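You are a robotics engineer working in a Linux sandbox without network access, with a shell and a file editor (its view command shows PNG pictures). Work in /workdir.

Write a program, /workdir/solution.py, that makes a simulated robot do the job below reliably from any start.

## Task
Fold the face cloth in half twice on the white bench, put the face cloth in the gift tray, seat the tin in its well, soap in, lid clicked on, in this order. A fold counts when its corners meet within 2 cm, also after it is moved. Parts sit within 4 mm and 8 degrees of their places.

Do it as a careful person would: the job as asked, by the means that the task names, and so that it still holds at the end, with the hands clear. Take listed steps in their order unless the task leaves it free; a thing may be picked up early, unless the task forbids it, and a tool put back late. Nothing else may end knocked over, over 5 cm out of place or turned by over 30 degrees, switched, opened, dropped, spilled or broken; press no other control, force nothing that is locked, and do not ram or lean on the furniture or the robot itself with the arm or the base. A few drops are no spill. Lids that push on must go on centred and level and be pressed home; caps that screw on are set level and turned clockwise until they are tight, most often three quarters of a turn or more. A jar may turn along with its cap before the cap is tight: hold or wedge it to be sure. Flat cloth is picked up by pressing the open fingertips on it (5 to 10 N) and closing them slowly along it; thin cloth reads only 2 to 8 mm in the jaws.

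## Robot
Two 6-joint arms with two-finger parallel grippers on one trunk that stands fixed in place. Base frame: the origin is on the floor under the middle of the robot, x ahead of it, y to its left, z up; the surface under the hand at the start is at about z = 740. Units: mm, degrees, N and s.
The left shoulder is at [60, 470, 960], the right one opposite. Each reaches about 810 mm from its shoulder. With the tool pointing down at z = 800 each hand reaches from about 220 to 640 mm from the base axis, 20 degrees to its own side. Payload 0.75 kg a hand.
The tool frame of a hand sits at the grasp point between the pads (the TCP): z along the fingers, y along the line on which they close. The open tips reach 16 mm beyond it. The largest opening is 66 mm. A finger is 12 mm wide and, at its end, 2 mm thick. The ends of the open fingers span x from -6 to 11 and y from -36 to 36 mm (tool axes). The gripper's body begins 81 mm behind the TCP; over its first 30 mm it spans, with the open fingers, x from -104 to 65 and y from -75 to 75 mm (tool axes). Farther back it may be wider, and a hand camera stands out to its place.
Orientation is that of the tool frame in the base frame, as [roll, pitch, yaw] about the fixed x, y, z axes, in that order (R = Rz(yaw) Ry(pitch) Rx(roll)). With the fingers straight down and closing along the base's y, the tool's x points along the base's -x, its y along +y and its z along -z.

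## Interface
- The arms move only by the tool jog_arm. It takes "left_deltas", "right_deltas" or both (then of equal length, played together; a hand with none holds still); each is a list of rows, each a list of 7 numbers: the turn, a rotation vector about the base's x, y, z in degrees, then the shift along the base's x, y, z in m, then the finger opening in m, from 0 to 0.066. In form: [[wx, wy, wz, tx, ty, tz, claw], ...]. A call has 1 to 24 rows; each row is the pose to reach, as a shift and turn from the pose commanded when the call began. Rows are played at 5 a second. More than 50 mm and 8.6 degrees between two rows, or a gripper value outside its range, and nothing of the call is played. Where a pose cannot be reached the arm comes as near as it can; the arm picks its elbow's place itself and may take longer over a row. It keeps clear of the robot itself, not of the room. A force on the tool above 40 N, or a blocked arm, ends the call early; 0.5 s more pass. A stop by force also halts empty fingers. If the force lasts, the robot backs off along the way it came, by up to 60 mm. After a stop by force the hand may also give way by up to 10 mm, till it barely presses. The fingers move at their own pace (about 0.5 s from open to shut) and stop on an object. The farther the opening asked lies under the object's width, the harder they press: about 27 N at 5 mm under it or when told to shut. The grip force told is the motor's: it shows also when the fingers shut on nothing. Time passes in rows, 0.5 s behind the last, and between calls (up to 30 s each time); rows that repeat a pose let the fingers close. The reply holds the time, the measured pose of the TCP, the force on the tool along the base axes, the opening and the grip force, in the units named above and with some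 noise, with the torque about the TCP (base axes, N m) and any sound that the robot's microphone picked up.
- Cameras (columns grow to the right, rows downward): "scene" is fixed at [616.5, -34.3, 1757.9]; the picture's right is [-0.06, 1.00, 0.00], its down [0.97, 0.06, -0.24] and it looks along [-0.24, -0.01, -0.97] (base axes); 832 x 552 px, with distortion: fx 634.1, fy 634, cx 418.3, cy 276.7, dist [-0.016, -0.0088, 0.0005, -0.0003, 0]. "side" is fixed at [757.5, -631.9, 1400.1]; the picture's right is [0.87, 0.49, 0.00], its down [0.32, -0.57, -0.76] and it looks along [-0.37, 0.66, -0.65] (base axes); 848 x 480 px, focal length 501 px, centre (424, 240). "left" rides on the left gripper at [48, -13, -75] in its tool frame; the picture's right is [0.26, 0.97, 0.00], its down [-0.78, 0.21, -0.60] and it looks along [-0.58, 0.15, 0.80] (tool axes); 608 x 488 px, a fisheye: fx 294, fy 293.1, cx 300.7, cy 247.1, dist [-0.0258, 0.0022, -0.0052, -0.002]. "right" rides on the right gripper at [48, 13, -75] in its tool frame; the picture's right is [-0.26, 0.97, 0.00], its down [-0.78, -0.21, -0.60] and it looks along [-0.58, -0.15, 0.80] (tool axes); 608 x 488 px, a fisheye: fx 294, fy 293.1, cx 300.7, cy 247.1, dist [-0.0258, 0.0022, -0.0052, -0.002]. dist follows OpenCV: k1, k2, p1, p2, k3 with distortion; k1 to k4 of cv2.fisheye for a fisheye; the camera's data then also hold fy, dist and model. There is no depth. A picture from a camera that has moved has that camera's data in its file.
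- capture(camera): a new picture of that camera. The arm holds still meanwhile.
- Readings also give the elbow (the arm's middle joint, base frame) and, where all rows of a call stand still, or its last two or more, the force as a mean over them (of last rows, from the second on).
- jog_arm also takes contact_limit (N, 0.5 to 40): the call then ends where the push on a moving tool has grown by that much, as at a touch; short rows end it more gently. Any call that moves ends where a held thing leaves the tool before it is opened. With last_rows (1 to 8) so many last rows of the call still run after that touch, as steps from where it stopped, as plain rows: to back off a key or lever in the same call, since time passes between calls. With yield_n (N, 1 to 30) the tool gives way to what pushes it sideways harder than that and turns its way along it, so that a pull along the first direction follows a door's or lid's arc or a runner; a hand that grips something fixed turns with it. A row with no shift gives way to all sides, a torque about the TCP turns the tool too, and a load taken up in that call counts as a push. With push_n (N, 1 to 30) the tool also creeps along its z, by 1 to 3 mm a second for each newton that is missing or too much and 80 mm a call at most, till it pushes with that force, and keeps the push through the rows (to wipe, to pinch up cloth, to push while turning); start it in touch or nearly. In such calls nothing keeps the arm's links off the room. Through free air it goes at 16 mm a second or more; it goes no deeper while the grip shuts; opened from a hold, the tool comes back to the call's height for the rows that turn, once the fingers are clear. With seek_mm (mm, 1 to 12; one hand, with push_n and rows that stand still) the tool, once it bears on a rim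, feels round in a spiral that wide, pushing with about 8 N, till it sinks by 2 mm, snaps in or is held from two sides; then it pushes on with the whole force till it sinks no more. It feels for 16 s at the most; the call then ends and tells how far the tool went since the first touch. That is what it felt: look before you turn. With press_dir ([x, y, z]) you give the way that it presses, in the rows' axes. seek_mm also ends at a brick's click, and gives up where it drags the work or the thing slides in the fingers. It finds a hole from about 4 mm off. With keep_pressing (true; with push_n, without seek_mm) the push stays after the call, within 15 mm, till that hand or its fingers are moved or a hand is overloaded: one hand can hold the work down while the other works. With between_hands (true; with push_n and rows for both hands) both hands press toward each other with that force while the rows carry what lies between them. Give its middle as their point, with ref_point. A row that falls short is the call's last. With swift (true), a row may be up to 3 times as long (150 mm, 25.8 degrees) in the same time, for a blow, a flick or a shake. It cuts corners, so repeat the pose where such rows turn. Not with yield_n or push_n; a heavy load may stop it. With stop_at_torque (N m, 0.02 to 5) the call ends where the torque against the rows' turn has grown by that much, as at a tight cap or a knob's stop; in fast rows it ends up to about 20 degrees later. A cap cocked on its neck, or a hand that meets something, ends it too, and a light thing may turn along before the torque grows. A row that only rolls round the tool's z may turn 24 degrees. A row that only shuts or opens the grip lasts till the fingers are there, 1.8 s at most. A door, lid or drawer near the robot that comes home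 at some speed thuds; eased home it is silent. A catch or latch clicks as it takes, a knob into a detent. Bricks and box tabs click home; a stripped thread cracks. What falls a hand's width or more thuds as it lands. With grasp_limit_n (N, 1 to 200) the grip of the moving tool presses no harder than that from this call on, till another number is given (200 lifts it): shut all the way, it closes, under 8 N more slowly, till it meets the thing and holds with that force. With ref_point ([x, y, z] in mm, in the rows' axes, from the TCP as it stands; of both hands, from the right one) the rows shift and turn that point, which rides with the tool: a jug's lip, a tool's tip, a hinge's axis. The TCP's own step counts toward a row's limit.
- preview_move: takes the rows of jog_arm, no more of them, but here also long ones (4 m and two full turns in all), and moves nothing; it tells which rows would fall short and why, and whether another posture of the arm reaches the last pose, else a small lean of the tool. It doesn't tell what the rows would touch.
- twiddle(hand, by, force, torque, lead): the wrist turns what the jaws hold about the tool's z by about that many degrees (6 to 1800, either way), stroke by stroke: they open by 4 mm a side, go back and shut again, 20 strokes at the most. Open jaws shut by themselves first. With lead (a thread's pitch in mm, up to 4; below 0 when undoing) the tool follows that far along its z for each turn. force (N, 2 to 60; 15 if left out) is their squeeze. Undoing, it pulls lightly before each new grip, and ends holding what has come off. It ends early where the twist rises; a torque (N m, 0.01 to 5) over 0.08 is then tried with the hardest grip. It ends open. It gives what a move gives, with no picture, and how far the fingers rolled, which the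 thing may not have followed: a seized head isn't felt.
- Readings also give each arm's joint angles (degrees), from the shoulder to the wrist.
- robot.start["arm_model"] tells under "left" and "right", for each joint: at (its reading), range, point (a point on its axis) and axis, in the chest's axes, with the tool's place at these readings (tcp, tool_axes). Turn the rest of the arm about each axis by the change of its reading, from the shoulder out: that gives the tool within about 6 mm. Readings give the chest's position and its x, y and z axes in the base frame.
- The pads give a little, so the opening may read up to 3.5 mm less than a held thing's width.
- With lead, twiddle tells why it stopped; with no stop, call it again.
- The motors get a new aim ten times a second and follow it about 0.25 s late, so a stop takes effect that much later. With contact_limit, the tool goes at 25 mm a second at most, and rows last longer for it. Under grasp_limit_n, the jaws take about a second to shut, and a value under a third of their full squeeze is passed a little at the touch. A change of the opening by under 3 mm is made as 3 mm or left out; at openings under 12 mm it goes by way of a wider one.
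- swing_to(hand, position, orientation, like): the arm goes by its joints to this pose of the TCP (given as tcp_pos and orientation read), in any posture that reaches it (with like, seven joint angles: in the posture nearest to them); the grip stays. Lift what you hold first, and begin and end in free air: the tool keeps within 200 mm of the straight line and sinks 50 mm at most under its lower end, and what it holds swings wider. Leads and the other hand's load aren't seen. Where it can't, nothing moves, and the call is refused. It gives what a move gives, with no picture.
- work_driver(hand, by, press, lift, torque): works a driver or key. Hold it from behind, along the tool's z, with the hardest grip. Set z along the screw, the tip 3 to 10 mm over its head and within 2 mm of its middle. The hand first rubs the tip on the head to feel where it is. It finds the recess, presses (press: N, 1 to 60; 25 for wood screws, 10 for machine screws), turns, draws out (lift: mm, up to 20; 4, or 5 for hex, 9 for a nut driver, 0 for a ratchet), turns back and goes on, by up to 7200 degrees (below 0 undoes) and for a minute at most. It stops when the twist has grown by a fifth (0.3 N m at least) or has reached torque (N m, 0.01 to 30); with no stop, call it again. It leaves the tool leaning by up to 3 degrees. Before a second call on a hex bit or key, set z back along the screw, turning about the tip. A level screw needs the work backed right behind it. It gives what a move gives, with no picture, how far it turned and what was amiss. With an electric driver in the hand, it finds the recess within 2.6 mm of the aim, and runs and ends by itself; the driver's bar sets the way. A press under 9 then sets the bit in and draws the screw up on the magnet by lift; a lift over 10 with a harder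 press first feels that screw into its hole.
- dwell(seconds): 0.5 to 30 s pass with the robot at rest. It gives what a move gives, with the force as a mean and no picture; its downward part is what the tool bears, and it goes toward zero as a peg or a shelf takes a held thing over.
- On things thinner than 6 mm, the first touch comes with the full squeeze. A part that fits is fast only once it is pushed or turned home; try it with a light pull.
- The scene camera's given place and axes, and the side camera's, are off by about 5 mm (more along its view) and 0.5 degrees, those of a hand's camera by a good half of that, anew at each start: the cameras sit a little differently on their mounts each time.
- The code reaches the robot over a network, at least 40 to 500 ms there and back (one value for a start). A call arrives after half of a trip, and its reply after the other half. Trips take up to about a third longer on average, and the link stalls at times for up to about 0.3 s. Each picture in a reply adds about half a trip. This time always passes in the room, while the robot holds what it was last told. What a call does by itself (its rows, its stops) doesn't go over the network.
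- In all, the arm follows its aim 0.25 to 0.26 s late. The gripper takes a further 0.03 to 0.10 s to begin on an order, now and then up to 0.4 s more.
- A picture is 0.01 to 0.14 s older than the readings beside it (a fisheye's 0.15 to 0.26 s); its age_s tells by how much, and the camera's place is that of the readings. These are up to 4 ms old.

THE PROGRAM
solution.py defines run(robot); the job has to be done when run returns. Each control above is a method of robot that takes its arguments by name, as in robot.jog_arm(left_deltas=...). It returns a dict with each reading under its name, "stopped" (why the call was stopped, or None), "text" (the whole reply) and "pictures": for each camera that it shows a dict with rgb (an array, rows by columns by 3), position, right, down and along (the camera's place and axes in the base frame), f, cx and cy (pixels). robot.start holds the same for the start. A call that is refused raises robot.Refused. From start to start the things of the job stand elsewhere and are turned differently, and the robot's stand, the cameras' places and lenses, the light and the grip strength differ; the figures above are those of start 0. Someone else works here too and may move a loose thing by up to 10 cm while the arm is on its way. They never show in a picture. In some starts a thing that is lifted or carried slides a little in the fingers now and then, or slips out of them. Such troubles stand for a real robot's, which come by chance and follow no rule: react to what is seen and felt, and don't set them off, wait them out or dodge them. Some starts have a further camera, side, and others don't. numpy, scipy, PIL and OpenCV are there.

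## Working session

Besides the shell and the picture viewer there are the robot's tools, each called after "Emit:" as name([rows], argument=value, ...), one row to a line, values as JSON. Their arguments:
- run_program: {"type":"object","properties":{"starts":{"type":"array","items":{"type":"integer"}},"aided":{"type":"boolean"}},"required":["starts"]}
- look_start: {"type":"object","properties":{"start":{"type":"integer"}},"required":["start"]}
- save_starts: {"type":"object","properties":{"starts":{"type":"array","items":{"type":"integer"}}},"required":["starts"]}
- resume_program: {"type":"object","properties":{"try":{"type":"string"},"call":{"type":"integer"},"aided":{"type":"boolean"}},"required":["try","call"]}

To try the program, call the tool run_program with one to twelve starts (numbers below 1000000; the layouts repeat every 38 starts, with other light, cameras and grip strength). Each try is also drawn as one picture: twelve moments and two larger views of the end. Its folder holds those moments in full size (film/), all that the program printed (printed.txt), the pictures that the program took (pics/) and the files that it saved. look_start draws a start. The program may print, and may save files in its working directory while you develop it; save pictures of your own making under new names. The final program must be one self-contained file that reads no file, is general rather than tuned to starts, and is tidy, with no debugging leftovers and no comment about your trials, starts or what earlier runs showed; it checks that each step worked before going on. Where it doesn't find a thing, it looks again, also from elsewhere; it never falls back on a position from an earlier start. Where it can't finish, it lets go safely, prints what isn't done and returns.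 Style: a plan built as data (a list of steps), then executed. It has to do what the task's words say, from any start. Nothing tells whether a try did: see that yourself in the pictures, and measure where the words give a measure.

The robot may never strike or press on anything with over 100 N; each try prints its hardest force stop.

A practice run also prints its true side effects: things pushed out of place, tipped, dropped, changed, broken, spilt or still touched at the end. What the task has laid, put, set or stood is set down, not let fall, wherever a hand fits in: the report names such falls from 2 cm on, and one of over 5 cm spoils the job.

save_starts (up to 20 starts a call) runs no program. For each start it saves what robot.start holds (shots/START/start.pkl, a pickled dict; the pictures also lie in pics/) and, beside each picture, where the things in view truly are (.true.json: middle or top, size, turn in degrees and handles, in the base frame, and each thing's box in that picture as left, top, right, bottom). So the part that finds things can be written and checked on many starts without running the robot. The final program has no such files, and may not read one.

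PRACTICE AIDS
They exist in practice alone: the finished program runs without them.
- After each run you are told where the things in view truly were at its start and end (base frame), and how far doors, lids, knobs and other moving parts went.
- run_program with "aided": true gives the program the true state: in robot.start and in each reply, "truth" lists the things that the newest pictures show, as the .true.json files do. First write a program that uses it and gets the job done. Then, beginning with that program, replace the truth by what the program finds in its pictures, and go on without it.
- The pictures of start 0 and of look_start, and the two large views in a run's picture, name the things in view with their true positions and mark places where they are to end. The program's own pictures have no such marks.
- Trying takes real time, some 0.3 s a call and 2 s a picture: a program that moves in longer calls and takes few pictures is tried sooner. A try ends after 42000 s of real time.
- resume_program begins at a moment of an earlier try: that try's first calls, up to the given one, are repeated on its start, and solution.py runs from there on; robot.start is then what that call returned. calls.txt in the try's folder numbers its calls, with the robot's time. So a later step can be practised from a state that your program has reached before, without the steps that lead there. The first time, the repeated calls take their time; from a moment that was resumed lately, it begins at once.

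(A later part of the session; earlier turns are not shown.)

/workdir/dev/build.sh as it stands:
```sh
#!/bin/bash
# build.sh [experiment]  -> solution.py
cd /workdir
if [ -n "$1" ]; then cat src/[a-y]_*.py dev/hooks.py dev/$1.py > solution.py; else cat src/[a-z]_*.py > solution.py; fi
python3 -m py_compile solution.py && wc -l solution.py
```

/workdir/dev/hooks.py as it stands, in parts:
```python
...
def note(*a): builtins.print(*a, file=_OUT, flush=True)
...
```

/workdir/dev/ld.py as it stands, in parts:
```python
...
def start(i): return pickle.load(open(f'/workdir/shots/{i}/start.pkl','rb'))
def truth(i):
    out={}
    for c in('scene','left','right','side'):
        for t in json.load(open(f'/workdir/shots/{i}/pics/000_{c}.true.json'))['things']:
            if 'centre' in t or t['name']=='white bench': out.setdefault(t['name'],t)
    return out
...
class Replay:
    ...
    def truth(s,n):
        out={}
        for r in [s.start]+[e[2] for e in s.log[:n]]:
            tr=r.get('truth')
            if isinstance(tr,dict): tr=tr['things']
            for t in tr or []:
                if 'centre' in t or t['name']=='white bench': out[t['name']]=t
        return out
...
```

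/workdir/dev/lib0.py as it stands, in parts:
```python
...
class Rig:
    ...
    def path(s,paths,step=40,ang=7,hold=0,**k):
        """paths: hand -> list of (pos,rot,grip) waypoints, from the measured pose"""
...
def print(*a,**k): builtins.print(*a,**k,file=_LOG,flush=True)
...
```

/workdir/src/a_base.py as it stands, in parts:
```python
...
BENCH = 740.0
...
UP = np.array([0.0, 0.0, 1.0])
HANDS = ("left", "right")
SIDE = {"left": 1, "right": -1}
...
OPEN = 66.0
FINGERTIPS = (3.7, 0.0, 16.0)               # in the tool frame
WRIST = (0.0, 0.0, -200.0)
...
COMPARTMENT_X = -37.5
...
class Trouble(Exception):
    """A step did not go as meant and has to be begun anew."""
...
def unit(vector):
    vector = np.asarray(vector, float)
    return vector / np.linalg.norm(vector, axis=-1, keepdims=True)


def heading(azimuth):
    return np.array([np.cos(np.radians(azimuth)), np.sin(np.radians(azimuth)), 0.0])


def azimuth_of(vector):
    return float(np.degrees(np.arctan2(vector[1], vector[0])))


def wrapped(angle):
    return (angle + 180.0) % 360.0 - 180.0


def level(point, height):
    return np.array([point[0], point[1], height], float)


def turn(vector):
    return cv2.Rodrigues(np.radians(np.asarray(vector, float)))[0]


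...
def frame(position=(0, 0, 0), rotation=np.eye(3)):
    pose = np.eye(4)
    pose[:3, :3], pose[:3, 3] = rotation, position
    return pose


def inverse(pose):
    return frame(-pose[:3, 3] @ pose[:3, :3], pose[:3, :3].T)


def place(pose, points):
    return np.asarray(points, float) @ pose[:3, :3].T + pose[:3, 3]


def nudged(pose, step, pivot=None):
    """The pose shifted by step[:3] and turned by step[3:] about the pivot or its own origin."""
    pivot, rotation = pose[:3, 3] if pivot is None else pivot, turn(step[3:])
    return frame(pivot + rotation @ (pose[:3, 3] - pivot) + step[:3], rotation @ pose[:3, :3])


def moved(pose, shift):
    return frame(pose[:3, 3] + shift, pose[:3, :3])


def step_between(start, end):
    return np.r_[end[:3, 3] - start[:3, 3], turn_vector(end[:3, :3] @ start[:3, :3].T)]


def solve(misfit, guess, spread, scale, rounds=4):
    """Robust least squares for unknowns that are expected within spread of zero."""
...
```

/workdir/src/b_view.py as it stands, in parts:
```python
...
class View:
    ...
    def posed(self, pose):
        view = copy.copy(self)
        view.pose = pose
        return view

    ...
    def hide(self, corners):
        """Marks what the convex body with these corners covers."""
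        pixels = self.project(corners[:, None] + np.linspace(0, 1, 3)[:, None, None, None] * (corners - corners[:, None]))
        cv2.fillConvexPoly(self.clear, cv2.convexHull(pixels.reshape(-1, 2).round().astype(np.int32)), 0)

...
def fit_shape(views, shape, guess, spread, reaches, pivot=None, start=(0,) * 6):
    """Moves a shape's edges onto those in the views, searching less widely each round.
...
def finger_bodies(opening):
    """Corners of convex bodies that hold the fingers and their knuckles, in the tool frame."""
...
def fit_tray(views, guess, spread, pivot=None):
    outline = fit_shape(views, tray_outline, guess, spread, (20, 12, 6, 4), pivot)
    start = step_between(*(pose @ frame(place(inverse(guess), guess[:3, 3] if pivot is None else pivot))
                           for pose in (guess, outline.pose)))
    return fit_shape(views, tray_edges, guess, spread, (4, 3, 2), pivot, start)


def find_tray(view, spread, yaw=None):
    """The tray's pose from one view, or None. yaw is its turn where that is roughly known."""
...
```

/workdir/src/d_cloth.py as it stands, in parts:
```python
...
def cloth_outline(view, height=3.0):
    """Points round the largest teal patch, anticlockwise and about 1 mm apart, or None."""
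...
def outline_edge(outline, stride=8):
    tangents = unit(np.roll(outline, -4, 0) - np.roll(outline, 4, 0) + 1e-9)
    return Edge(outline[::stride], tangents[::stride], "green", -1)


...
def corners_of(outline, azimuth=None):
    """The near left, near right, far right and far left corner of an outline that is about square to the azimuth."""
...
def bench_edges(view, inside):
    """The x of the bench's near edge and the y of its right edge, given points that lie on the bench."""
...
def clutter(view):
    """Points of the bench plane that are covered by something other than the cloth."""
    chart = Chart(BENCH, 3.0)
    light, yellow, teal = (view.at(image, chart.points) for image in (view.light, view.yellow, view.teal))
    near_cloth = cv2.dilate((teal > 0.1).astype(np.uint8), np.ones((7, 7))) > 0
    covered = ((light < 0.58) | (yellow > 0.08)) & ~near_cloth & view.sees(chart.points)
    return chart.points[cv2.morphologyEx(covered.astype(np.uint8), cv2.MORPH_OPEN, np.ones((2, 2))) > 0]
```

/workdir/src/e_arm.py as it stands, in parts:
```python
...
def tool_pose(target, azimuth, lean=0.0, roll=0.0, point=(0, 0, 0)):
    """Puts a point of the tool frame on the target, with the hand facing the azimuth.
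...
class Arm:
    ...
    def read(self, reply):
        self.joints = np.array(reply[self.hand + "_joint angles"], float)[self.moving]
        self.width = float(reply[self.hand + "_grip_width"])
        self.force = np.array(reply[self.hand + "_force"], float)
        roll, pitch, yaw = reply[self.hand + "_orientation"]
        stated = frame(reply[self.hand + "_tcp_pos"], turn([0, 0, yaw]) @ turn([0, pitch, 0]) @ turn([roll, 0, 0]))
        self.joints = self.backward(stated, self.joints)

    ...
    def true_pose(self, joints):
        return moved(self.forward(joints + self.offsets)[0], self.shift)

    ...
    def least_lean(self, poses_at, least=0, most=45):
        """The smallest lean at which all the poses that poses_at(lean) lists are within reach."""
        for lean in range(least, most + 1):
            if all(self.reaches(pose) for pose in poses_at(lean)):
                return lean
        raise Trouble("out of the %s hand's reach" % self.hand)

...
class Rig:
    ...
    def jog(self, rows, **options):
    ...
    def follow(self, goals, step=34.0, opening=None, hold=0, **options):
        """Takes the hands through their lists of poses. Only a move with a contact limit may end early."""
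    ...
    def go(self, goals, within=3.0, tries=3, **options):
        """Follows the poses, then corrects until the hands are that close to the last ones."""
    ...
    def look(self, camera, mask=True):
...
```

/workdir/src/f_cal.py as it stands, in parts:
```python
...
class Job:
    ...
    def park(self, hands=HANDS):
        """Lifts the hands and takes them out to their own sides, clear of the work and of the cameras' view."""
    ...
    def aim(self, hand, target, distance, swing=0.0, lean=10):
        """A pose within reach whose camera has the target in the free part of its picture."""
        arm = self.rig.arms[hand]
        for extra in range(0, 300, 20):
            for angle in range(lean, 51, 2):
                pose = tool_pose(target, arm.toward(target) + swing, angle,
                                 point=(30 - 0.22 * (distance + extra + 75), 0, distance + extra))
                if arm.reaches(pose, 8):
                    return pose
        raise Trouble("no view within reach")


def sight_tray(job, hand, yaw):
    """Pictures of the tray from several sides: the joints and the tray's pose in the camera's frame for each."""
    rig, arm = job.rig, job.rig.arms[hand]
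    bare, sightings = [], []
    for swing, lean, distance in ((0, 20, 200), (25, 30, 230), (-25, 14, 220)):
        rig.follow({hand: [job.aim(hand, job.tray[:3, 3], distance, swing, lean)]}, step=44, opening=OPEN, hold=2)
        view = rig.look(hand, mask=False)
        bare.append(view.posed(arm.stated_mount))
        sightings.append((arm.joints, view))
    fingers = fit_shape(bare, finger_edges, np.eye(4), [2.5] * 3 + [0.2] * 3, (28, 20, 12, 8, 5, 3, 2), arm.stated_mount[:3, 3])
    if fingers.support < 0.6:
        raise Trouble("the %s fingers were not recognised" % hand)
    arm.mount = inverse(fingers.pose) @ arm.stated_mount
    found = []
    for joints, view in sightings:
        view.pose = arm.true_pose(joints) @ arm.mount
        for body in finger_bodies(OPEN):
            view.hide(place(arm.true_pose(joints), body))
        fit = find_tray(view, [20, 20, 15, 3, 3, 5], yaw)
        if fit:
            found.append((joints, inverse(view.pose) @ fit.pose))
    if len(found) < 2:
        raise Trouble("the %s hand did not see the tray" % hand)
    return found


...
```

```bash
cd /workdir; python3 - <<'EOF'
s=open('src/f_cal.py').read()
a=s.index('def sight_tray')
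s=s[:a]+'''def sight(job, hand, target, locate):
    """Views a landmark from three sides. Returns the joints and its pose in the camera's frame for each.

    The fingers in these pictures show how the camera sits on the hand.
    """
    rig, arm = job.rig, job.rig.arms[hand]
    views = []
    for swing, lean, distance in ((0, 20, 200), (25, 30, 230), (-25, 14, 220)):
        rig.follow({hand: [job.aim(hand, target, distance, swing, lean)]}, step=44, opening=OPEN, hold=2)
        views.append((rig.look(hand, mask=False), arm.joints))
    job.park([hand])
    fingers = fit_shape([view.posed(arm.stated_mount) for view, _ in views], finger_edges, np.eye(4),
                        [2.5] * 3 + [0.2] * 3, (28, 20, 12, 8, 5, 3, 2), arm.stated_mount[:3, 3])
    if fingers.support < 0.6:
        raise Trouble("the %s fingers were not recognised" % hand)
    arm.mount = inverse(fingers.pose) @ arm.stated_mount
    sightings = []
    for view, joints in views:
        view.pose = arm.true_pose(joints) @ arm.mount
        for body in finger_bodies(OPEN):
            view.hide(place(arm.true_pose(joints), body))
        fit = locate(view)
        if fit and fit.support > 0.55 and fit.seen > 0.4:
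            sightings.append((joints, inverse(view.pose) @ fit.pose))
    if len(sightings) < 2:
        raise Trouble("the %s hand did not see its landmark" % hand)
    return sightings


def adjust(arm, sightings, landmark, freedom):
    """Learns the arm's errors from sightings of a landmark on the bench, and returns where that truly lies."""
    mount = arm.mount

    def located(x):
        return nudged(landmark, np.array([x[0], x[1], 0, 0, 0, x[2]]))

    def misfit(x):
        arm.offsets, arm.shift, arm.mount = x[3:9], x[9:12], nudged(mount, x[12:])
        gaps = [step_between(arm.true_pose(joints) @ arm.mount @ seen, located(x)) for joints, seen in sightings]
        return (np.array(gaps) / [0.7, 0.7, 0.7, 0.2, 0.2, 0.2]).ravel()

    spread = freedom + [0.5, 0.4, 0.4, 2, 2, 2] + [3] * 3 + [0.4] * 3 + [0.2] * 3
    x = np.zeros(len(spread))
    for scale in (100, 10, 2):
        x = solve(misfit, x, spread, scale, rounds=3)
    if np.abs(misfit(x)).max() > 8:
        arm.offsets, arm.shift = np.zeros(6), np.zeros(3)
        raise Trouble("the %s hand's views do not agree" % arm.hand)
    return located(x)


def calibrate_left(job):
    """Learns how the left arm and the scene camera are off, with the tray as their common landmark."""
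    rig = job.rig
    job.park()
    rough = find_tray(rig.look("scene"), [15, 15, 8, 0.5, 0.5, 5])
    if not rough:
        raise Trouble("the tray was not found")
    yaw = azimuth_of(rough.pose[:3, 0])
    guess = frame(level(rough.pose[:3, 3], BENCH), turn(UP * yaw))
    sightings = sight(job, "left", guess[:3, 3], lambda view: find_tray(view, [20, 20, 15, 3, 3, 5], yaw))
    job.tray = adjust(rig.left, sightings, guess, [8, 8, 1])
    scene = rig.look("scene")
    fit = fit_tray([scene], job.tray, [5, 5, 8, 0.5, 0.5, 0.5], scene.pose[:3, 3])
    if fit.support < 0.55:
        raise Trouble("the tray has moved")
    rig.fixed["scene"] = job.tray @ inverse(fit.pose) @ scene.pose


def calibrate_right(job):
    """Learns how the right arm is off, with the cloth as the landmark."""
    outline = job.survey_cloth()
    landmark = frame(outline.mean(0))
    edges = [outline_edge(outline - outline.mean(0))]
    sightings = sight(job, "right", landmark[:3, 3], lambda view: fit_shape(
        [view], lambda _eye: edges, landmark, [20, 20, 15, 3, 3, 5], (45, 30, 15, 8, 4, 3, 2)))
    adjust(job.rig.right, sightings, landmark, [1, 1, 0.2])
'''
s=s.replace('''        raise Trouble("no view within reach")
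''','''        raise Trouble("no view within reach")

    def survey_cloth(self, height=3.0):
        self.park()
        self.scene = self.rig.look("scene")
        outline = cloth_outline(self.scene, height)
        if outline is None:
            raise Trouble("the cloth was not found")
        return outline
''')
open('src/f_cal.py','w').write(s)
s=open('src/a_base.py').read()
s=s.replace("FINGERTIPS = (3.7, 0.0, 16.0)     ","FINGERTIPS = (5.5, 0.0, 16.0)     ")
open('src/a_base.py','w').write(s)
EOF
cat > src/g_fold.py <<'EOF'


# ---------------------------------------------------------------- folding

P = dict(op1=40, out1=10, back1=48, low1=14, rel1=26, sweep1=5, side1=5, op2=44, out2=10, gx2=68, back2=45, low2=22, rel2=30, sweep2=5,
         op3=60, out3=8, gx3=65, roll3=15, push3=7)


def edge_point(outline, point, outward):
    """Where the outline ends in that direction, on the line through the point."""
    band = outline[np.abs((outline - point) @ np.cross(UP, outward)) < 6]
    return level(point + outward * np.max((band - point) @ outward), BENCH) if len(band) else level(point, BENCH)


def reaching(arm, point, azimuth, least=0, roll=0.0):
    """The most upright pose within reach that has the fingertips on the point."""
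    def pose(lean):
        return tool_pose(point, azimuth, lean, roll, FINGERTIPS)
    return pose(arm.least_lean(lambda lean: [pose(lean)], least))


def pinch(job, hand, pose, opening, push=6):
    """Lowers the open fingers onto the cloth, presses and closes them along it."""
    rig = job.rig
    rig.follow({hand: [moved(pose, -UP * 14)]}, step=5, contact_limit=4)
    rows = [[0.0] * 6 + [claw / 1000] for claw in (opening,) * 3 + (opening * 2 / 3, opening / 3, 0)]
    rig.jog({hand: rows}, push_n=push, press_dir=[0, 0, -1], grasp_limit_n=200)


def fold_away(job):
    """The first fold: both hands take the near corners, draw the cloth within reach and lay them on the far ones."""
    rig = job.rig
    outline = job.survey_cloth()
    corners = corners_of(outline)
    near_edge, right_edge = bench_edges(job.scene, outline)
    things = clutter(job.scene)
    things = things[(np.abs(things[:, 0] - near_edge - 130) < 110) & (things[:, 1] > outline[:, 1].mean())]
    left_limit = max(min(20, things[:, 1].min(initial=1e3) - 30), right_edge + 320)
    far_limit = max(near_edge + 190, 460)
    azimuth = azimuth_of(corners[0] - corners[1]) - 90
    span = np.linalg.norm(corners[0] - corners[1]) - 40

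    def hem(middle, azimuth, width=span - 5):
        return {hand: reaching(rig.arms[hand], middle + SIDE[hand] * heading(azimuth + 90) * width / 2,
                               azimuth - 90 * SIDE[hand], 10) for hand in HANDS}

    def both(stations):
        return {hand: [station[hand] for station in stations] for hand in HANDS}

    ahead, grips = heading(azimuth), {}
    for hand, corner in zip(HANDS, corners):
        point = edge_point(outline, corner - SIDE[hand] * heading(azimuth + 90) * 20, -ahead) + ahead * (P["op1"] / 2 - P["out1"])
        grips[hand] = reaching(rig.arms[hand], point, azimuth - 90 * SIDE[hand], 10)
    rig.go({hand: [moved(grips[hand], UP * 110), moved(grips[hand], UP * 20)] for hand in HANDS}, within=2, opening=P["op1"], hold=1)
    probe(job, "hover1", grips)
    for hand in HANDS:
        pinch(job, hand, grips[hand], P["op1"])
    rig.follow({hand: [moved(grips[hand], UP * 45)] for hand in HANDS}, step=15)
    probe(job, "lift1")
    start_x = max(near_edge - 10, min(corners[:2, 0].mean(), far_limit - 290))
    rig.follow(both([hem(np.array([start_x, left_limit - 151, BENCH + 30]), 0),
                     hem(np.array([far_limit - 226, left_limit - 151, BENCH + 125]), 0)]), step=20, hold=1)
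    far = corners_of(cloth_outline(rig.look("scene")), 0)[2:]
    azimuth = azimuth_of(far[1] - far[0]) - 90
    ahead = heading(azimuth)
    goal = level(far.mean(0), BENCH + P["low1"]) - ahead * P["back1"] + heading(azimuth + 90) * P["side1"]
    probe(job, "drag", far)
    arc = [hem(goal - ahead * 118 * (1 + np.cos(angle)) + UP * 108 * np.sin(angle), azimuth)
           for angle in np.radians([90, 110, 130, 150, 165, 180])]
    rig.go(both(arc), within=2, step=20, hold=1)
    probe(job, "down1", arc[-1])
    rig.grip(HANDS, P["rel1"])
    rig.follow(both([hem(goal + ahead * P["sweep1"] + UP * 25, azimuth), hem(goal + UP * 90, azimuth)]), step=20)


def fold_across(job):
    """The second fold: the right hand takes the middle of the right edge and lays it on the left one."""
    rig, arm = job.rig, job.rig.right
    outline = job.survey_cloth(6.0)
    corners = corners_of(outline)
    probe(job, "fold1", corners)
    across = unit(corners[3] - corners[2])
    azimuth = azimuth_of(across) - 90
    ahead = heading(azimuth)
    point = edge_point(outline, corners[2] - ahead * P["gx2"], -across) + across * (P["op2"] / 2 - P["out2"])
    goal = edge_point(outline, corners[3] - ahead * P["gx2"], across) - across * P["back2"] + UP * P["low2"]
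    grip = reaching(arm, point, azimuth)
    rig.go({"right": [moved(grip, UP * 90), moved(grip, UP * 25)]}, within=2, opening=P["op2"], hold=1)
    probe(job, "hover2", {"right": grip})
    pinch(job, "right", grip, P["op2"])
    rig.follow({"right": [moved(grip, UP * 40)]}, step=15)
    probe(job, "lift2")
    radius = (goal - point) @ across / 2
    arc = [reaching(arm, goal - across * radius * (1 + np.cos(angle)) + UP * 105 * np.sin(angle), azimuth)
           for angle in np.radians([30, 50, 70, 90, 110, 130, 150, 165, 180])]
    rig.go({"right": arc}, within=2, step=20, hold=1)
    probe(job, "down2", {"right": arc[-1]})
    rig.grip(["right"], P["rel2"])
    rig.follow({"right": [reaching(arm, goal + across * P["sweep2"] + UP * 25, azimuth),
                          reaching(arm, goal + UP * 90 - across * 40, azimuth)]}, step=20)


def carry_cloth(job):
    """The left hand takes all layers at the open side and lays the cloth into the tray's compartment."""
    rig, arm = job.rig, job.rig.left
    outline = job.survey_cloth(10.0)
    corners = corners_of(outline)
    probe(job, "fold2", corners)
    azimuth = azimuth_of(corners[3] - corners[0])
    ahead, across = heading(azimuth), heading(azimuth + 90)
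    half = P["op3"] / 2 * np.array([np.cos(np.radians(P["roll3"])), np.sin(np.radians(P["roll3"]))])
    point = edge_point(outline, corners[3] - ahead * P["gx3"], across) - across * (half[0] - P["out3"]) + UP * half[1]
    offset = (point - corners.mean(0)) @ ahead
    yaw = azimuth_of(job.tray[:3, 0]) + 90

    def route(lean):
        stations = [(point, azimuth, P["roll3"]), (point + UP * 60 - across * 10, azimuth, P["roll3"]),
                    (point + UP * 190 - across * 30, azimuth, P["roll3"])]
        stations += [(place(job.tray, (COMPARTMENT_X - along, offset, height)), yaw, P["roll3"])
                     for along, height in ((-50, 195), (-30, 150), (15, 115), (45, 75), (55, 40), (55, 22))]
        return [tool_pose(at, facing, lean, -roll, FINGERTIPS) for at, facing, roll in stations]

    grip, *path = route(arm.least_lean(route))
    rig.go({"left": [moved(grip, UP * 90), moved(grip, UP * 32)]}, within=2, opening=P["op3"], hold=1)
    probe(job, "hover3", {"left": grip})
    pinch(job, "left", grip, P["op3"], P["push3"])
    probe(job, "pinch3")
    rig.follow({"left": path[:2]}, step=15)
    probe(job, "lift3")
    rig.follow({"left": path[2:3]}, step=25, hold=1)
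    probe(job, "over3")
    rig.follow({"left": path[3:]}, step=15, hold=1)
    probe(job, "down3")
    rig.grip(["left"], 35)
    rig.follow({"left": [moved(path[-1], UP * 30 + heading(yaw + 90) * 10), moved(path[-1], UP * 100)]}, step=20)
    job.park()
    probe(job, "carried")
EOF
cat > dev/x3.py <<'EOF'
ORDER=[]
def tcorners():
    c=np.array(SPY.truth['face cloth']['own_corners'],float)
    if not ORDER:
        a=np.degrees(np.arctan2(*(c-c.mean(0))[:,[1,0]].T)); ORDER.extend(int(np.argmin(np.abs(wrapped(a-t)))) for t in (135,-135,-45,45))
    return place(SPY.W,c[ORDER])
def I(a): return ' '.join('%d'%round(x) for x in np.ravel(a))
def probe(job,tag,data=None):
    rig=job.rig
    cams={'hover1':['left'],'lift1':['left','right'],'down1':['left','right'],'hover2':['right'],'lift2':['right'],'down2':['right'],'hover3':['left'],'pinch3':['left'],'lift3':['left','scene'],'over3':['left','scene'],'down3':['left'],'carried':['scene']}.get(tag,[])
    for c in cams: rig.look(c)
    if tag in('down1','down2','lift3','over3','down3','fold1','fold2') and 'side' in rig.fixed: rig.look('side')
    c=tcorners(); tips={h:place(a.pose,FINGERTIPS) for h,a in rig.arms.items()}
    SPY.extra.setdefault('probe',[]).append((tag,len(SPY.log),c,tips,{h:a.width for h,a in rig.arms.items()},data,SPY.truth['face cloth']['top_z']))
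    note('##',tag,c.round().tolist(),tips)
    if tag in('fold1','fold2','carried'): print(tag,*[I(c[k]-c[3]) if tag!='fold1' else I(c[k]-c[3-k]) for k in ((0,1) if tag=='fold1' else (0,1,2))],'top %d'%SPY.truth['face cloth']['top_z'],sep=' | ')
def prepare(job):
    calibrate_left(job); t=SPY.truth['gift tray']; SPY.W=job.tray@inverse(frame(level(t['centre'],740),turn(UP*t['yaw']))); SPY.W=frame(job.tray[:3,3]-level(t['centre'],740))
    calibrate_right(job); tcorners(); note('cal',job.rig.right.offsets,job.rig.right.shift,SPY.W[:3,3])
def experiment(job):
    k=int(SPY.start['left_tcp_pos'][0]*10)%3
    P.update([dict(roll3=15),dict(roll3=28),dict(roll3=8,op3=50)][k]); print('k',k)
    prepare(job); fold_away(job); fold_across(job); carry_cloth(job)
EOF
dev/build.sh x3
```

```text
1038 solution.py
```

Emit:
run_program(starts=[0,2,5,9,15,17,21,31], aided=true)

```text
start 0: the program ran to its end; ended at 51 s after 32 calls; force stops 0; side effects: face cloth is still touched; picture: runs/009_start0/film.png
truly, at the start (base frame, mm): face cloth middle [528.0, -172.0, 743.0], its own corners [[333.0, -66.0, 743.0], [420.0, -355.0, 743.0], [712.0, -274.0, 743.0], [626.0, 15.0, 743.0]], 100% lying open; white bench top [680.0, 190.0, 740.0], turned -90.0 degrees; gift tray top [572.0, 247.0, 745.0], turned -95.0 degrees; gift tray middle [569.0, 210.0, 754.0], turned -95.0 degrees; soap tin middle [330.0, 313.0, 760.0], turned -129.0 degrees; round soap middle [366.0, 205.0, 758.0], turned 90.0 degrees; soap tin lid middle [318.0, 130.0, 752.0], turned -172.0 degrees; tin board middle [366.0, 205.0, 743.0], turned -90.0 degrees; folded yellow t-shirt middle [504.0, 556.0, 775.0], turned -89.0 degrees
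truly, at the end (base frame, mm): face cloth middle [375.0, -216.0, 762.0], its own corners [[282.0, -20.0, 743.0], [242.0, -279.0, 868.0], [439.0, -411.0, 743.0], [563.0, -135.0, 743.0]], 90% lying open; white bench top [680.0, 190.0, 740.0], turned -90.0 degrees; gift tray top [572.0, 247.0, 745.0], turned -95.0 degrees; gift tray middle [569.0, 210.0, 754.0], turned -95.0 degrees; soap tin middle [330.0, 313.0, 760.0], turned -129.0 degrees; round soap middle [366.0, 205.0, 758.0], turned 90.0 degrees; soap tin lid middle [318.0, 130.0, 752.0], turned -172.0 degrees; tin board middle [366.0, 205.0, 743.0], turned -90.0 degrees
k 0
heading(azimuth + 90) * width / 2,
                  ~~~~~~~~^^^^^^^^^^^^^^^^^^^^^^^^^^^^^^^^^^^^^^^^^^^^^^^^^^^^^^^^^^^^^^^^^^^^^^^^^
                           azimuth - 90 * SIDE[hand], 10) for hand in HANDS}
                           ^^^^^^^^^^^^^^^^^^^^^^^^^^^^^^
  File "solution.py", line 858, in reaching
    return pose(arm.least_lean(lambda lean: [pose(lean)], least))
                ~~~~~~~~~~~~~~^^^^^^^^^^^^^^^^^^^^^^^^^^^^^^^^^^
  File "solution.py", line 632, in least_lean
    raise Trouble("out of the %s hand's reach" % self.hand)
<run_path>.Trouble: out of the left hand's reach

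start 2: the program ran to its end; ended at 59 s after 33 calls; force stops 0; side effects: face cloth is still touched; picture: runs/009_start2/film.png
truly, at the start (base frame, mm): face cloth middle [535.0, -55.0, 743.0], its own corners [[354.0, 73.0, 743.0], [406.0, -224.0, 743.0], [706.0, -178.0, 743.0], [654.0, 119.0, 743.0]], 100% lying open; white bench top [680.0, 290.0, 740.0], turned -90.0 degrees; gift tray top [560.0, 337.0, 745.0], turned -95.0 degrees; gift tray middle [557.0, 300.0, 754.0], turned -95.0 degrees; soap tin middle [366.0, 395.0, 760.0], turned 90.0 degrees; round soap middle [366.0, 305.0, 758.0], turned 90.0 degrees; soap tin lid middle [340.0, 192.0, 752.0], turned 126.0 degrees; tin board middle [366.0, 305.0, 743.0], turned -90.0 degrees; folded yellow t-shirt middle [503.0, 656.0, 775.0], turned -89.0 degrees; folded yellow t-shirt middle [520.0, 661.0, 755.0], turned -91.0 degrees; shirt board middle [510.0, 660.0, 743.0], turned -90.0 degrees
truly, at the end (base frame, mm): face cloth middle [379.0, -175.0, 758.0], its own corners [[242.0, -9.0, 732.0], [249.0, -274.0, 873.0], [496.0, -345.0, 743.0], [542.0, -46.0, 743.0]], 94% lying open; white bench top [680.0, 290.0, 740.0], turned -90.0 degrees; gift tray top [560.0, 337.0, 745.0], turned -95.0 degrees; gift tray middle [557.0, 300.0, 754.0], turned -95.0 degrees; soap tin middle [366.0, 395.0, 760.0], turned 90.0 degrees; round soap middle [366.0, 305.0, 758.0], turned 90.0 degrees; soap tin lid middle [340.0, 192.0, 752.0], turned 126.0 degrees; tin board middle [366.0, 305.0, 743.0], turned -90.0 degrees
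k 0
heading(azimuth + 90) * width / 2,
                  ~~~~~~~~^^^^^^^^^^^^^^^^^^^^^^^^^^^^^^^^^^^^^^^^^^^^^^^^^^^^^^^^^^^^^^^^^^^^^^^^^
                           azimuth - 90 * SIDE[hand], 10) for hand in HANDS}
                           ^^^^^^^^^^^^^^^^^^^^^^^^^^^^^^
  File "solution.py", line 858, in reaching
    return pose(arm.least_lean(lambda lean: [pose(lean)], least))
                ~~~~~~~~~~~~~~^^^^^^^^^^^^^^^^^^^^^^^^^^^^^^^^^^
  File "solution.py", line 632, in least_lean
    raise Trouble("out of the %s hand's reach" % self.hand)
<run_path>.Trouble: out of the left hand's reach

start 5: the program ran to its end; ended at 50 s after 29 calls; force stops 0; side effects: face cloth is still touched; picture: runs/009_start5/film.png
truly, at the start (base frame, mm): face cloth middle [569.0, -114.0, 743.0], its own corners [[411.0, 41.0, 743.0], [414.0, -261.0, 743.0], [718.0, -263.0, 743.0], [714.0, 39.0, 743.0]], 100% lying open; white bench top [730.0, 290.0, 740.0], turned -90.0 degrees; gift tray top [622.0, 327.0, 745.0], turned -88.0 degrees; gift tray middle [623.0, 290.0, 754.0], turned -88.0 degrees; soap tin middle [409.0, 383.0, 760.0], turned 87.0 degrees; round soap middle [404.0, 293.0, 758.0], turned 87.0 degrees; soap tin lid middle [399.0, 203.0, 752.0], turned 87.0 degrees; tin board middle [404.0, 293.0, 743.0], turned -93.0 degrees
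truly, at the end (base frame, mm): face cloth middle [553.0, -116.0, 746.0], its own corners [[404.0, 39.0, 743.0], [422.0, -252.0, 778.0], [689.0, -270.0, 743.0], [704.0, 31.0, 743.0]], 100% lying open; white bench top [730.0, 290.0, 740.0], turned -90.0 degrees; gift tray top [622.0, 327.0, 745.0], turned -88.0 degrees; gift tray middle [623.0, 290.0, 754.0], turned -88.0 degrees; soap tin middle [409.0, 383.0, 760.0], turned 87.0 degrees; round soap middle [404.0, 293.0, 758.0], turned 87.0 degrees; soap tin lid middle [399.0, 203.0, 752.0], turned 87.0 degrees; tin board middle [404.0, 293.0, 743.0], turned -93.0 degrees
k 0
~~^^^^^
  File "solution.py", line 1038, in experiment
    prepare(job); fold_away(job); fold_across(job); carry_cloth(job)
                  ~~~~~~~~~^^^^^
  File "solution.py", line 897, in fold_away
    rig.follow({hand: [moved(grips[hand], UP * 45)] for hand in HANDS}, step=15)
    ~~~~~~~~~~^^^^^^^^^^^^^^^^^^^^^^^^^^^^^^^^^^^^^^^^^^^^^^^^^^^^^^^^^^^^^^^^^^
  File "solution.py", line 689, in follow
    raise Trouble("move stopped: %s" % reply["stopped"])
<run_path>.Trouble: move stopped: stopped in row 3 (left hand): the held thing left the tool; the commanded pose is now the measured one

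start 9: the program ran to its end; ended at 149 s after 82 calls; force stops 0; side effects: none; picture: runs/009_start9/film.png
truly, at the start (base frame, mm): face cloth middle [456.0, -69.0, 743.0], its own corners [[299.0, 87.0, 743.0], [300.0, -215.0, 743.0], [604.0, -219.0, 743.0], [602.0, 83.0, 743.0]], 100% lying open; white bench top [630.0, 290.0, 740.0], turned -90.0 degrees; gift tray top [520.0, 356.0, 745.0], turned -91.0 degrees; gift tray middle [519.0, 318.0, 754.0], turned -91.0 degrees; soap tin middle [289.0, 445.0, 759.0], turned -29.0 degrees; round soap middle [316.0, 305.0, 758.0], turned 90.0 degrees; soap tin lid middle [274.0, 185.0, 751.0], turned -123.0 degrees; tin board middle [316.0, 305.0, 743.0], turned -90.0 degrees; folded yellow t-shirt middle [453.0, 656.0, 775.0], turned -89.0 degrees; folded yellow t-shirt middle [470.0, 661.0, 755.0], turned -91.0 degrees; shirt board middle [460.0, 660.0, 743.0], turned -90.0 degrees
truly, at the end (base frame, mm): face cloth middle [484.0, 261.0, 760.0], its own corners [[509.0, 142.0, 743.0], [572.0, 416.0, 748.0], [621.0, 284.0, 748.0], [477.0, 141.0, 743.0]], 54% lying open; white bench top [630.0, 290.0, 740.0], turned -90.0 degrees; gift tray top [520.0, 356.0, 745.0], turned -91.0 degrees; gift tray middle [519.0, 318.0, 754.0], turned -91.0 degrees; soap tin middle [289.0, 445.0, 759.0], turned -29.0 degrees; round soap middle [316.0, 305.0, 758.0], turned 90.0 degrees; soap tin lid middle [274.0, 185.0, 751.0], turned -123.0 degrees; folded yellow t-shirt middle [453.0, 656.0, 775.0], turned -89.0 degrees; tin board middle [316.0, 305.0, 743.0], turned -90.0 degrees; folded yellow t-shirt middle [470.0, 661.0, 755.0], turned -91.0 degrees; shirt board middle [460.0, 660.0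, 743.0], turned -90.0 degrees
k 0
fold1 | 9 5 8 | 19 12 6 | top 760
fold2 | 10 -1 5 | 4 3 12 | 47 -183 0 | top 778
carried | 32 1 0 | 95 275 5 | 144 143 5 | top 781

start 15: the program ran to its end; ended at 53 s after 33 calls; force stops 0; side effects: face cloth is still touched; picture: runs/009_start15/film.png
truly, at the start (base frame, mm): face cloth middle [480.0, -226.0, 743.0], its own corners [[315.0, -78.0, 743.0], [332.0, -380.0, 743.0], [636.0, -368.0, 743.0], [618.0, -66.0, 743.0]], 100% lying open; white bench top [680.0, 190.0, 740.0], turned -90.0 degrees; gift tray top [572.0, 248.0, 745.0], turned -85.0 degrees; gift tray middle [575.0, 211.0, 754.0], turned -85.0 degrees; soap tin middle [332.0, 336.0, 760.0], turned -1.0 degrees; round soap middle [349.0, 231.0, 758.0], turned 88.0 degrees; soap tin lid middle [347.0, 141.0, 752.0], turned 88.0 degrees; tin board middle [349.0, 231.0, 743.0], turned -92.0 degrees; folded yellow t-shirt middle [503.0, 556.0, 775.0], turned -89.0 degrees; folded yellow t-shirt middle [520.0, 561.0, 755.0], turned -91.0 degrees
truly, at the end (base frame, mm): face cloth middle [396.0, -222.0, 760.0], its own corners [[312.0, -32.0, 743.0], [242.0, -270.0, 854.0], [441.0, -410.0, 743.0], [591.0, -150.0, 743.0]], 90% lying open; white bench top [680.0, 190.0, 740.0], turned -90.0 degrees; gift tray top [572.0, 248.0, 745.0], turned -85.0 degrees; gift tray middle [575.0, 211.0, 754.0], turned -85.0 degrees; soap tin middle [332.0, 336.0, 760.0], turned -1.0 degrees; round soap middle [349.0, 231.0, 758.0], turned 88.0 degrees; soap tin lid middle [347.0, 141.0, 752.0], turned 88.0 degrees; tin board middle [349.0, 231.0, 743.0], turned -92.0 degrees
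k 1
heading(azimuth + 90) * width / 2,
                  ~~~~~~~~^^^^^^^^^^^^^^^^^^^^^^^^^^^^^^^^^^^^^^^^^^^^^^^^^^^^^^^^^^^^^^^^^^^^^^^^^
                           azimuth - 90 * SIDE[hand], 10) for hand in HANDS}
                           ^^^^^^^^^^^^^^^^^^^^^^^^^^^^^^
  File "solution.py", line 858, in reaching
    return pose(arm.least_lean(lambda lean: [pose(lean)], least))
                ~~~~~~~~~~~~~~^^^^^^^^^^^^^^^^^^^^^^^^^^^^^^^^^^
  File "solution.py", line 632, in least_lean
    raise Trouble("out of the %s hand's reach" % self.hand)
<run_path>.Trouble: out of the left hand's reach

start 17: the program ran to its end; ended at 141 s after 85 calls; force stops 0; side effects: none; picture: runs/009_start17/film.png
truly, at the start (base frame, mm): face cloth middle [486.0, -248.0, 743.0], its own corners [[281.0, -165.0, 743.0], [399.0, -442.0, 743.0], [681.0, -328.0, 743.0], [562.0, -51.0, 743.0]], 100% lying open; white bench top [630.0, 140.0, 740.0], turned -90.0 degrees; gift tray top [530.0, 193.0, 745.0], turned -90.0 degrees; gift tray middle [530.0, 156.0, 754.0], turned -90.0 degrees; soap tin middle [291.0, 289.0, 760.0], turned -168.0 degrees; round soap middle [316.0, 155.0, 758.0], turned 90.0 degrees; soap tin lid middle [300.0, 79.0, 752.0], turned -33.0 degrees; tin board middle [316.0, 155.0, 743.0], turned -90.0 degrees; folded yellow t-shirt middle [454.0, 506.0, 775.0], turned -89.0 degrees; folded yellow t-shirt middle [471.0, 511.0, 755.0], turned -91.0 degrees; shirt board middle [460.0, 510.0, 743.0], turned -90.0 degrees
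truly, at the end (base frame, mm): face cloth middle [537.0, 172.0, 763.0], its own corners [[588.0, 287.0, 749.0], [536.0, 257.0, 775.0], [631.0, 57.0, 764.0], [576.0, 272.0, 748.0]], 31% lying open; white bench top [630.0, 140.0, 740.0], turned -90.0 degrees; gift tray top [530.0, 193.0, 745.0], turned -90.0 degrees; gift tray middle [530.0, 156.0, 754.0], turned -90.0 degrees; soap tin middle [291.0, 289.0, 760.0], turned -168.0 degrees; round soap middle [316.0, 155.0, 758.0], turned 90.0 degrees; soap tin lid middle [300.0, 79.0, 752.0], turned -33.0 degrees; folded yellow t-shirt middle [454.0, 506.0, 775.0], turned -89.0 degrees; folded yellow t-shirt middle [471.0, 511.0, 755.0], turned -91.0 degrees; shirt board middle [460.0, 510.0, 743.0], turned -90.0 degrees; tin board middle [316.0, 155.0, 743.0], turned -90.0 degrees
k 1
fold1 | -62 10 16 | -60 13 12 | top 767
fold2 | 14 2 7 | -50 -13 18 | 46 -142 0 | top 778
carried | 12 15 1 | -40 -15 27 | 55 -215 16 | top 795

start 21: the program ran to its end; ended at 145 s after 86 calls; force stops 0; side effects: none; picture: runs/009_start21/film.png
truly, at the start (base frame, mm): face cloth middle [504.0, -21.0, 743.0], its own corners [[371.0, 157.0, 743.0], [328.0, -142.0, 743.0], [628.0, -191.0, 743.0], [671.0, 108.0, 743.0]], 100% lying open; white bench top [680.0, 340.0, 740.0], turned -90.0 degrees; gift tray top [582.0, 378.0, 745.0], turned -105.0 degrees; gift tray middle [573.0, 342.0, 754.0], turned -105.0 degrees; soap tin middle [313.0, 427.0, 759.0], turned -143.0 degrees; round soap middle [361.0, 349.0, 758.0], turned 91.0 degrees; soap tin lid middle [306.0, 267.0, 751.0], turned -110.0 degrees; tin board middle [361.0, 349.0, 743.0], turned -89.0 degrees
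truly, at the end (base frame, mm): face cloth middle [551.0, 284.0, 762.0], its own corners [[549.0, 132.0, 743.0], [658.0, 237.0, 771.0], [660.0, 427.0, 748.0], [568.0, 162.0, 746.0]], 49% lying open; white bench top [680.0, 340.0, 740.0], turned -90.0 degrees; gift tray top [582.0, 378.0, 745.0], turned -105.0 degrees; gift tray middle [573.0, 342.0, 754.0], turned -105.0 degrees; soap tin middle [313.0, 427.0, 759.0], turned -143.0 degrees; round soap middle [361.0, 349.0, 758.0], turned 91.0 degrees; soap tin lid middle [306.0, 267.0, 751.0], turned -110.0 degrees; tin board middle [361.0, 349.0, 743.0], turned -89.0 degrees; folded yellow t-shirt middle [503.0, 706.0, 775.0], turned -89.0 degrees; folded yellow t-shirt middle [520.0, 711.0, 755.0], turned -91.0 degrees; shirt board middle [510.0, 710.0, 743.0], turned -90.0 degrees
k 1
fold1 | 6 0 10 | 16 11 6 | top 759
fold2 | 6 3 5 | 3 29 1 | -9 19 18 | top 768
carried | -19 -30 -3 | 90 75 25 | 92 265 2 | top 791

start 31: the program ran to its end; ended at 159 s after 85 calls; force stops 0; side effects: none; picture: runs/009_start31/film.png
truly, at the start (base frame, mm): face cloth middle [434.0, -138.0, 743.0], its own corners [[293.0, 33.0, 743.0], [265.0, -268.0, 743.0], [566.0, -302.0, 743.0], [594.0, -1.0, 743.0]], 100% lying open; white bench top [630.0, 240.0, 740.0], turned -90.0 degrees; gift tray top [518.0, 281.0, 745.0], turned -93.0 degrees; gift tray middle [516.0, 243.0, 754.0], turned -93.0 degrees; soap tin middle [284.0, 339.0, 760.0], turned 95.0 degrees; round soap middle [307.0, 265.0, 758.0], turned 86.0 degrees; soap tin lid middle [301.0, 175.0, 752.0], turned 86.0 degrees; tin board middle [307.0, 265.0, 743.0], turned -94.0 degrees; folded yellow t-shirt middle [453.0, 606.0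, 775.0], turned -89.0 degrees; folded yellow t-shirt middle [470.0, 611.0, 755.0], turned -91.0 degrees; shirt board middle [460.0, 610.0, 743.0], turned -90.0 degrees
truly, at the end (base frame, mm): face cloth middle [511.0, 231.0, 757.0], its own corners [[573.0, 87.0, 758.0], [593.0, 376.0, 748.0], [586.0, 367.0, 757.0], [565.0, 76.0, 757.0]], 51% lying open; white bench top [630.0, 240.0, 740.0], turned -90.0 degrees; gift tray top [518.0, 281.0, 745.0], turned -93.0 degrees; gift tray middle [516.0, 243.0, 754.0], turned -93.0 degrees; soap tin middle [284.0, 339.0, 760.0], turned 95.0 degrees; round soap middle [307.0, 265.0, 758.0], turned 86.0 degrees; soap tin lid middle [301.0, 175.0, 752.0], turned 86.0 degrees; folded yellow t-shirt middle [453.0, 606.0, 775.0], turned -89.0 degrees; folded yellow t-shirt middle [470.0, 611.0, 755.0], turned -91.0 degrees; shirt board middle [460.0, 610.0, 743.0], turned -90.0 degrees; tin board middle [307.0, 265.0, 743.0], turned -94.0 degrees
k 1
fold1 | 8 4 12 | 12 11 7 | top 759
fold2 | 10 4 6 | 6 30 0 | -5 22 19 | top 770
carried | 8 11 1 | 28 300 -9 | 21 291 0 | top 778
```

```bash
cd /workdir; for s in 0 5 9; do echo == $s; grep -n -A22 "^cal" runs/009_start$s/out.txt | cut -c1-260 | sed 's/array//g'; done; ls runs/009_start9/pics | tr '\n' ' '
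```

```text
== 0
19:cal [-0.3  0.   0.2  1.2  1.3 -4.6] [-3.9 -2.8  0.7] [-7.3  0.2  0. ]
20-19 capture scene
21-20 jog_arm t 34.4  l n21 [342.4 -84.8 766.8] F[ 0.5 -2.2  2.4] w40.0 r n21 [ 418.8 -330.   773.6] F[0.7 0.3 1.3] w40.0 
22-21 jog_arm t 35.5  l n2 [342.6 -86.6 771.3] F[-7.9 14.   1.5] w40.0 r n2 [ 422.2 -327.7  775.6] F[-2.7 -1.  -1. ] w40.0 
23-22 jog_arm t 36.6  l n2 [347.8 -90.7 776.1] F[-8.7 14.5  1.4] w40.0 r n2 [ 425.6 -326.3  777.1] F[-1.1 -1.1 -0.8] w40.0 
24-23 capture left
25-## hover1 [[326.0, -66.0, 743.0], [413.0, -355.0, 743.0], [705.0, -274.0, 743.0], [619.0, 15.0, 743.0]] {'left': ([343.4, -81.6, 759.1]), 'right': ([ 417.2, -332. ,  760.8])}
26-24 jog_arm t 38.3 {'contact_limit': 4} l n7 [347.6 -90.2 771. ] F[ 0.2 -1.1 -1.9] w40.0 stopped in row 2 (left hand): the force on the tool changed by as much as was asked; the commanded pose now lies on the row's line, as far along as the tool got
27-25 jog_arm t 40.8 {'push_n': 6, 'press_dir': [0, 0, -1], 'grasp_limit_n': 200} l n6 [348.1 -92.  763.9] F[-5.9 11.2  3.4] w0.0 
28-26 jog_arm t 43.0 {'contact_limit': 4} r n7 [ 421.8 -327.3  759.4] F[0.8 0.8 1. ] w40.0 stopped in row 5 (right hand): the force on the tool changed by as much as was asked; the commanded pose now lies on the row's line, as far along as the tool got
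29-27 jog_arm t 45.3 {'push_n': 6, 'press_dir': [0, 0, -1], 'grasp_limit_n': 200} r n6 [ 426.6 -325.7  759. ] F[-0.7  0.3  9. ] w7.3 
30-28 jog_arm t 46.6  l n3 [347.2 -88.  799.2] F[ 0.  -0.6 -3.4] w0.0 r n3 [ 421.5 -328.3  795.5] F[-1.5  0.  -5.2] w4.4 
31-29 capture left
32-30 capture right
33-## lift1 [[322.0, -76.0, 743.0], [413.0, -350.0, 780.0], [684.0, -297.0, 743.0], [616.0, -3.0, 743.0]] {'left': ([342.8, -78.6, 782.4]), 'right': ([ 414.2, -332.8,  779.7])}
34-31 jog_arm t 51.0  l n15 [245.8 -17.5 893.3] F[ 0.4  0.9 -4.4] w0.0 r n15 [ 248.1 -254.2  886.6] F[ 0.3 -0.8 -4.7] w4.4 
35-32 capture scene
36-## drag [[275.0, -20.0, 743.0], [235.0, -279.0, 868.0], [432.0, -411.0, 743.0], [556.0, -135.0, 743.0]] {'left': ([241.9,  -8.4, 876.5]), 'right': ([ 239.4, -262.6,  869.4])}
37-Traceback (most recent call last):
38-  File "solution.py", line 1008, in run
39-    try: experiment(job)
40-         ~~~~~~~~~~^^^^^
41-  File "solution.py", line 1038, in experiment
== 5
19:cal [-0.  -0.   0.3 -1.2 -0.2  0.4] [-5.7 -0.8  0.1] [ 2.5 -5.8  0. ]
20-19 capture scene
21-20 jog_arm t 31.7  l n19 [420.6  26.2 766.9] F[ 1.7 -1.2  3.7] w40.0 r n19 [ 422.  -239.3  778.3] F[ 1.  -0.1  3.1] w40.0 
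22-21 jog_arm t 32.7  l n2 [419.8  25.5 767. ] F[-2.8  2.7 -1.4] w40.0 r n2 [ 421.9 -239.8  774.8] F[-6.2 -2.5  2.1] w40.0 
23-22 jog_arm t 33.7  l n2 [421.   20.6 771.8] F[-0.2  1.4 -1.6] w40.0 r n2 [ 426.5 -237.5  777. ] F[-5.3 -3.2  1.7] w40.0 
24-23 jog_arm t 34.8  l n2 [421.3  20.1 772.1] F[ 8.8 -9.6 -3.9] w40.0 
25-24 capture left
26-## hover1 [[413.0, 35.0, 743.0], [416.0, -267.0, 743.0], [720.0, -269.0, 743.0], [716.0, 33.0, 743.0]] {'left': ([421.1,  17.3, 757.9]), 'right': ([ 421. , -244. ,  759.3])}
27-25 jog_arm t 37.3 {'contact_limit': 4} l n7 [421.2  19.6 759.3] F[-2.1  1.7  0.6] w40.0 stopped in row 6 (left hand): the force on the tool changed by as much as was asked; the commanded pose now lies on the row's line, as far along as the tool got
28-26 jog_arm t 44.3 {'push_n': 6, 'press_dir': [0, 0, -1], 'grasp_limit_n': 200} l n6 [425.6  15.4 758.7] F[-2.2  3.1  9.5] w3.2 
29-27 jog_arm t 46.3 {'contact_limit': 4} r n7 [ 425.1 -237.6  761.3] F[ 0.5  0.8 -0.3] w40.2 stopped in row 6 (right hand): the force on the tool changed by as much as was asked; the commanded pose now lies on the row's line, as far along as the tool got
30-28 jog_arm t 48.5 {'push_n': 6, 'press_dir': [0, 0, -1], 'grasp_limit_n': 200} r n6 [ 429.9 -236.8  761.4] F[-0.4 -1.3  7.1] w4.2 
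31-29 jog_arm t 50.2  l n3 [419.5  20.9 797.1] F[-2.1  2.5 -0.8] w0.5 r n3 [ 423.6 -235.8  796.7] F[-1.6 -1.9  0.9] w4.2 stopped in row 3 (left hand): the held thing left the tool; the commanded pose is now the measured one
32-Traceback (most recent call last):
33-  File "solution.py", line 1008, in run
34-    try: experiment(job)
35-         ~~~~~~~~~~^^^^^
36-  File "solution.py", line 1038, in experiment
37-    prepare(job); fold_away(job); fold_across(job); carry_cloth(job)
38-                  ~~~~~~~~~^^^^^
39-  File "solution.py", line 897, in fold_away
40-    rig.follow({hand: [moved(grips[hand], UP * 45)] for hand in HANDS}, step=15)
41-    ~~~~~~~~~~^^^^^^^^^^^^^^^^^^^^^^^^^^^^^^^^^^^^^^^^^^^^^^^^^^^^^^^^^^^^^^^^^^
== 9
19:cal [-0.1 -0.3  0.4  1.8 -1.7  3.9] [-9.4 -3.3 -1.7] [-5.7 -0.3  0. ]
20-19 capture scene
21-20 jog_arm t 34.4  l n19 [302.7  67.6 771.2] F[-0.3 -0.8  2.2] w40.0 r n19 [ 309.  -195.8  780.2] F[1.6 2.  2.9] w40.0 
22-21 jog_arm t 35.5  l n2 [304.7  64.3 773. ] F[-3.   5.7  2.5] w40.0 r n2 [ 306.5 -193.3  776. ] F[-3.8 -3.8  3.2] w40.0 
23-22 jog_arm t 36.7  l n2 [306.6  58.6 777.4] F[-2.5  3.8 -0.6] w40.0 r n2 [ 308.5 -191.5  777. ] F[-4.5 -4.1  2.6] w40.0 
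24-23 capture left
25-## hover1 [[293.0, 87.0, 743.0], [294.0, -215.0, 743.0], [598.0, -219.0, 743.0], [596.0, 83.0, 743.0]] {'left': ([302.6,  67.3, 761.3]), 'right': ([ 301.1, -193.5,  759.8])}
26-24 jog_arm t 39.2 {'contact_limit': 4} l n8 [306.4  57.5 762.1] F[-0.9  0.   1.2] w40.2 stopped in row 6 (left hand): the force on the tool changed by as much as was asked; the commanded pose now lies on the row's line, as far along as the tool got
27-25 jog_arm t 50.9 {'push_n': 6, 'press_dir': [0, 0, -1], 'grasp_limit_n': 200} l n6 [311.9  54.4 762.6] F[-0.3  1.7  9. ] w4.6 
28-26 jog_arm t 53.1 {'contact_limit': 4} r n7 [ 307.1 -192.2  758.6] F[0.2 0.1 0.4] w40.2 stopped in row 6 (right hand): the force on the tool changed by as much as was asked; the commanded pose now lies on the row's line, as far along as the tool got
29-27 jog_arm t 60.9 {'push_n': 6, 'press_dir': [0, 0, -1], 'grasp_limit_n': 200} r n6 [ 311.7 -190.1  758.3] F[ 0.1 -0.7  8.7] w3.8 
30-28 jog_arm t 62.2  l n3 [306.5  59.4 801.2] F[ 1.4 -1.2 -4.5] w4.6 r n3 [ 307.7 -193.7  798.2] F[ 0.4 -0.2 -4.7] w3.8 
31-29 capture left
32-30 capture right
33-## lift1 [[298.0, 84.0, 781.0], [300.0, -207.0, 784.0], [561.0, -218.0, 743.0], [565.0, 81.0, 743.0]] {'left': ([302. ,  68.1, 785.6]), 'right': ([ 299.4, -193.2,  782.3])}
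34-31 jog_arm t 66.1  l n12 [242.  -15.8 881.2] F[-0.1 -1.3 -3.9] w4.6 r n12 [ 242.6 -260.   886.1] F[-0.8  1.2 -5.7] w3.8 
35-32 capture scene
36-## drag [[236.0, 10.0, 859.0], [234.0, -272.0, 871.0], [445.0, -287.0, 743.0], [448.0, 13.0, 743.0]] {'left': ([239.9,  -6.8, 864.5]), 'right': ([ 233.7, -260.8,  868.2])}
37-33 jog_arm t 71.0  l n16 [401.2 -16.2 777.7] F[-6.5  8.9  3.8] w4.6 r n16 [ 400.3 -257.3  770.7] F[-2.7 -0.8  1.5] w3.8 
38-34 jog_arm t 72.2  l n2 [400.9 -15.1 773.4] F[ 2.1 -5.   3.4] w4.6 
39-35 jog_arm t 73.3  l n2 [400.8 -13.5 773.6] F[-6.1  6.1  4.4] w4.6 r n2 [ 399.  -258.5  769.8] F[ 5.9  2.4 -3. ] w3.8 
40-36 jog_arm t 74.4  l n2 [400.7 -13.  770.5] F[ 3.6 -6.8  6.3] w4.6 
41-37 capture left
000_left.json 000_left.png 000_right.json 000_right.png 000_scene.json 000_scene.png 000_side.json 000_side.png 002_scene.json 002_scene.png 004_left.json 004_left.png 007_left.json 007_left.png 009_left.json 009_left.png 012_scene.json 012_scene.png 013_scene.json 013_scene.png 015_right.json 015_right.png 018_right.json 018_right.png 020_right.json 020_right.png 023_scene.json 023_scene.png 028_left.json 028_left.png 036_left.json 036_left.png 037_right.json 037_right.png 040_scene.json 040_scene.png 046_left.json 046_left.png 047_right.json 047_right.png 048_side.json 048_side.png 053_scene.json 053_scene.png 054_side.json 054_side.png 057_right.json 057_right.png 063_right.json 063_right.png 067_right.json 067_right.png 068_side.json 068_side.png 073_scene.json 073_scene.png 074_side.json 074_side.png 079_left.json 079_left.png 083_left.json 083_left.png 085_left.json 085_left.png 086_scene.json 086_scene.png 087_side.json 087_side.png 089_left.json 089_left.png 090_scene.json 090_scene.png 091_side.json 091_side.png 093_left.json 093_left.png 094_side.json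 094_side.png 099_scene.json 099_scene.png 
```

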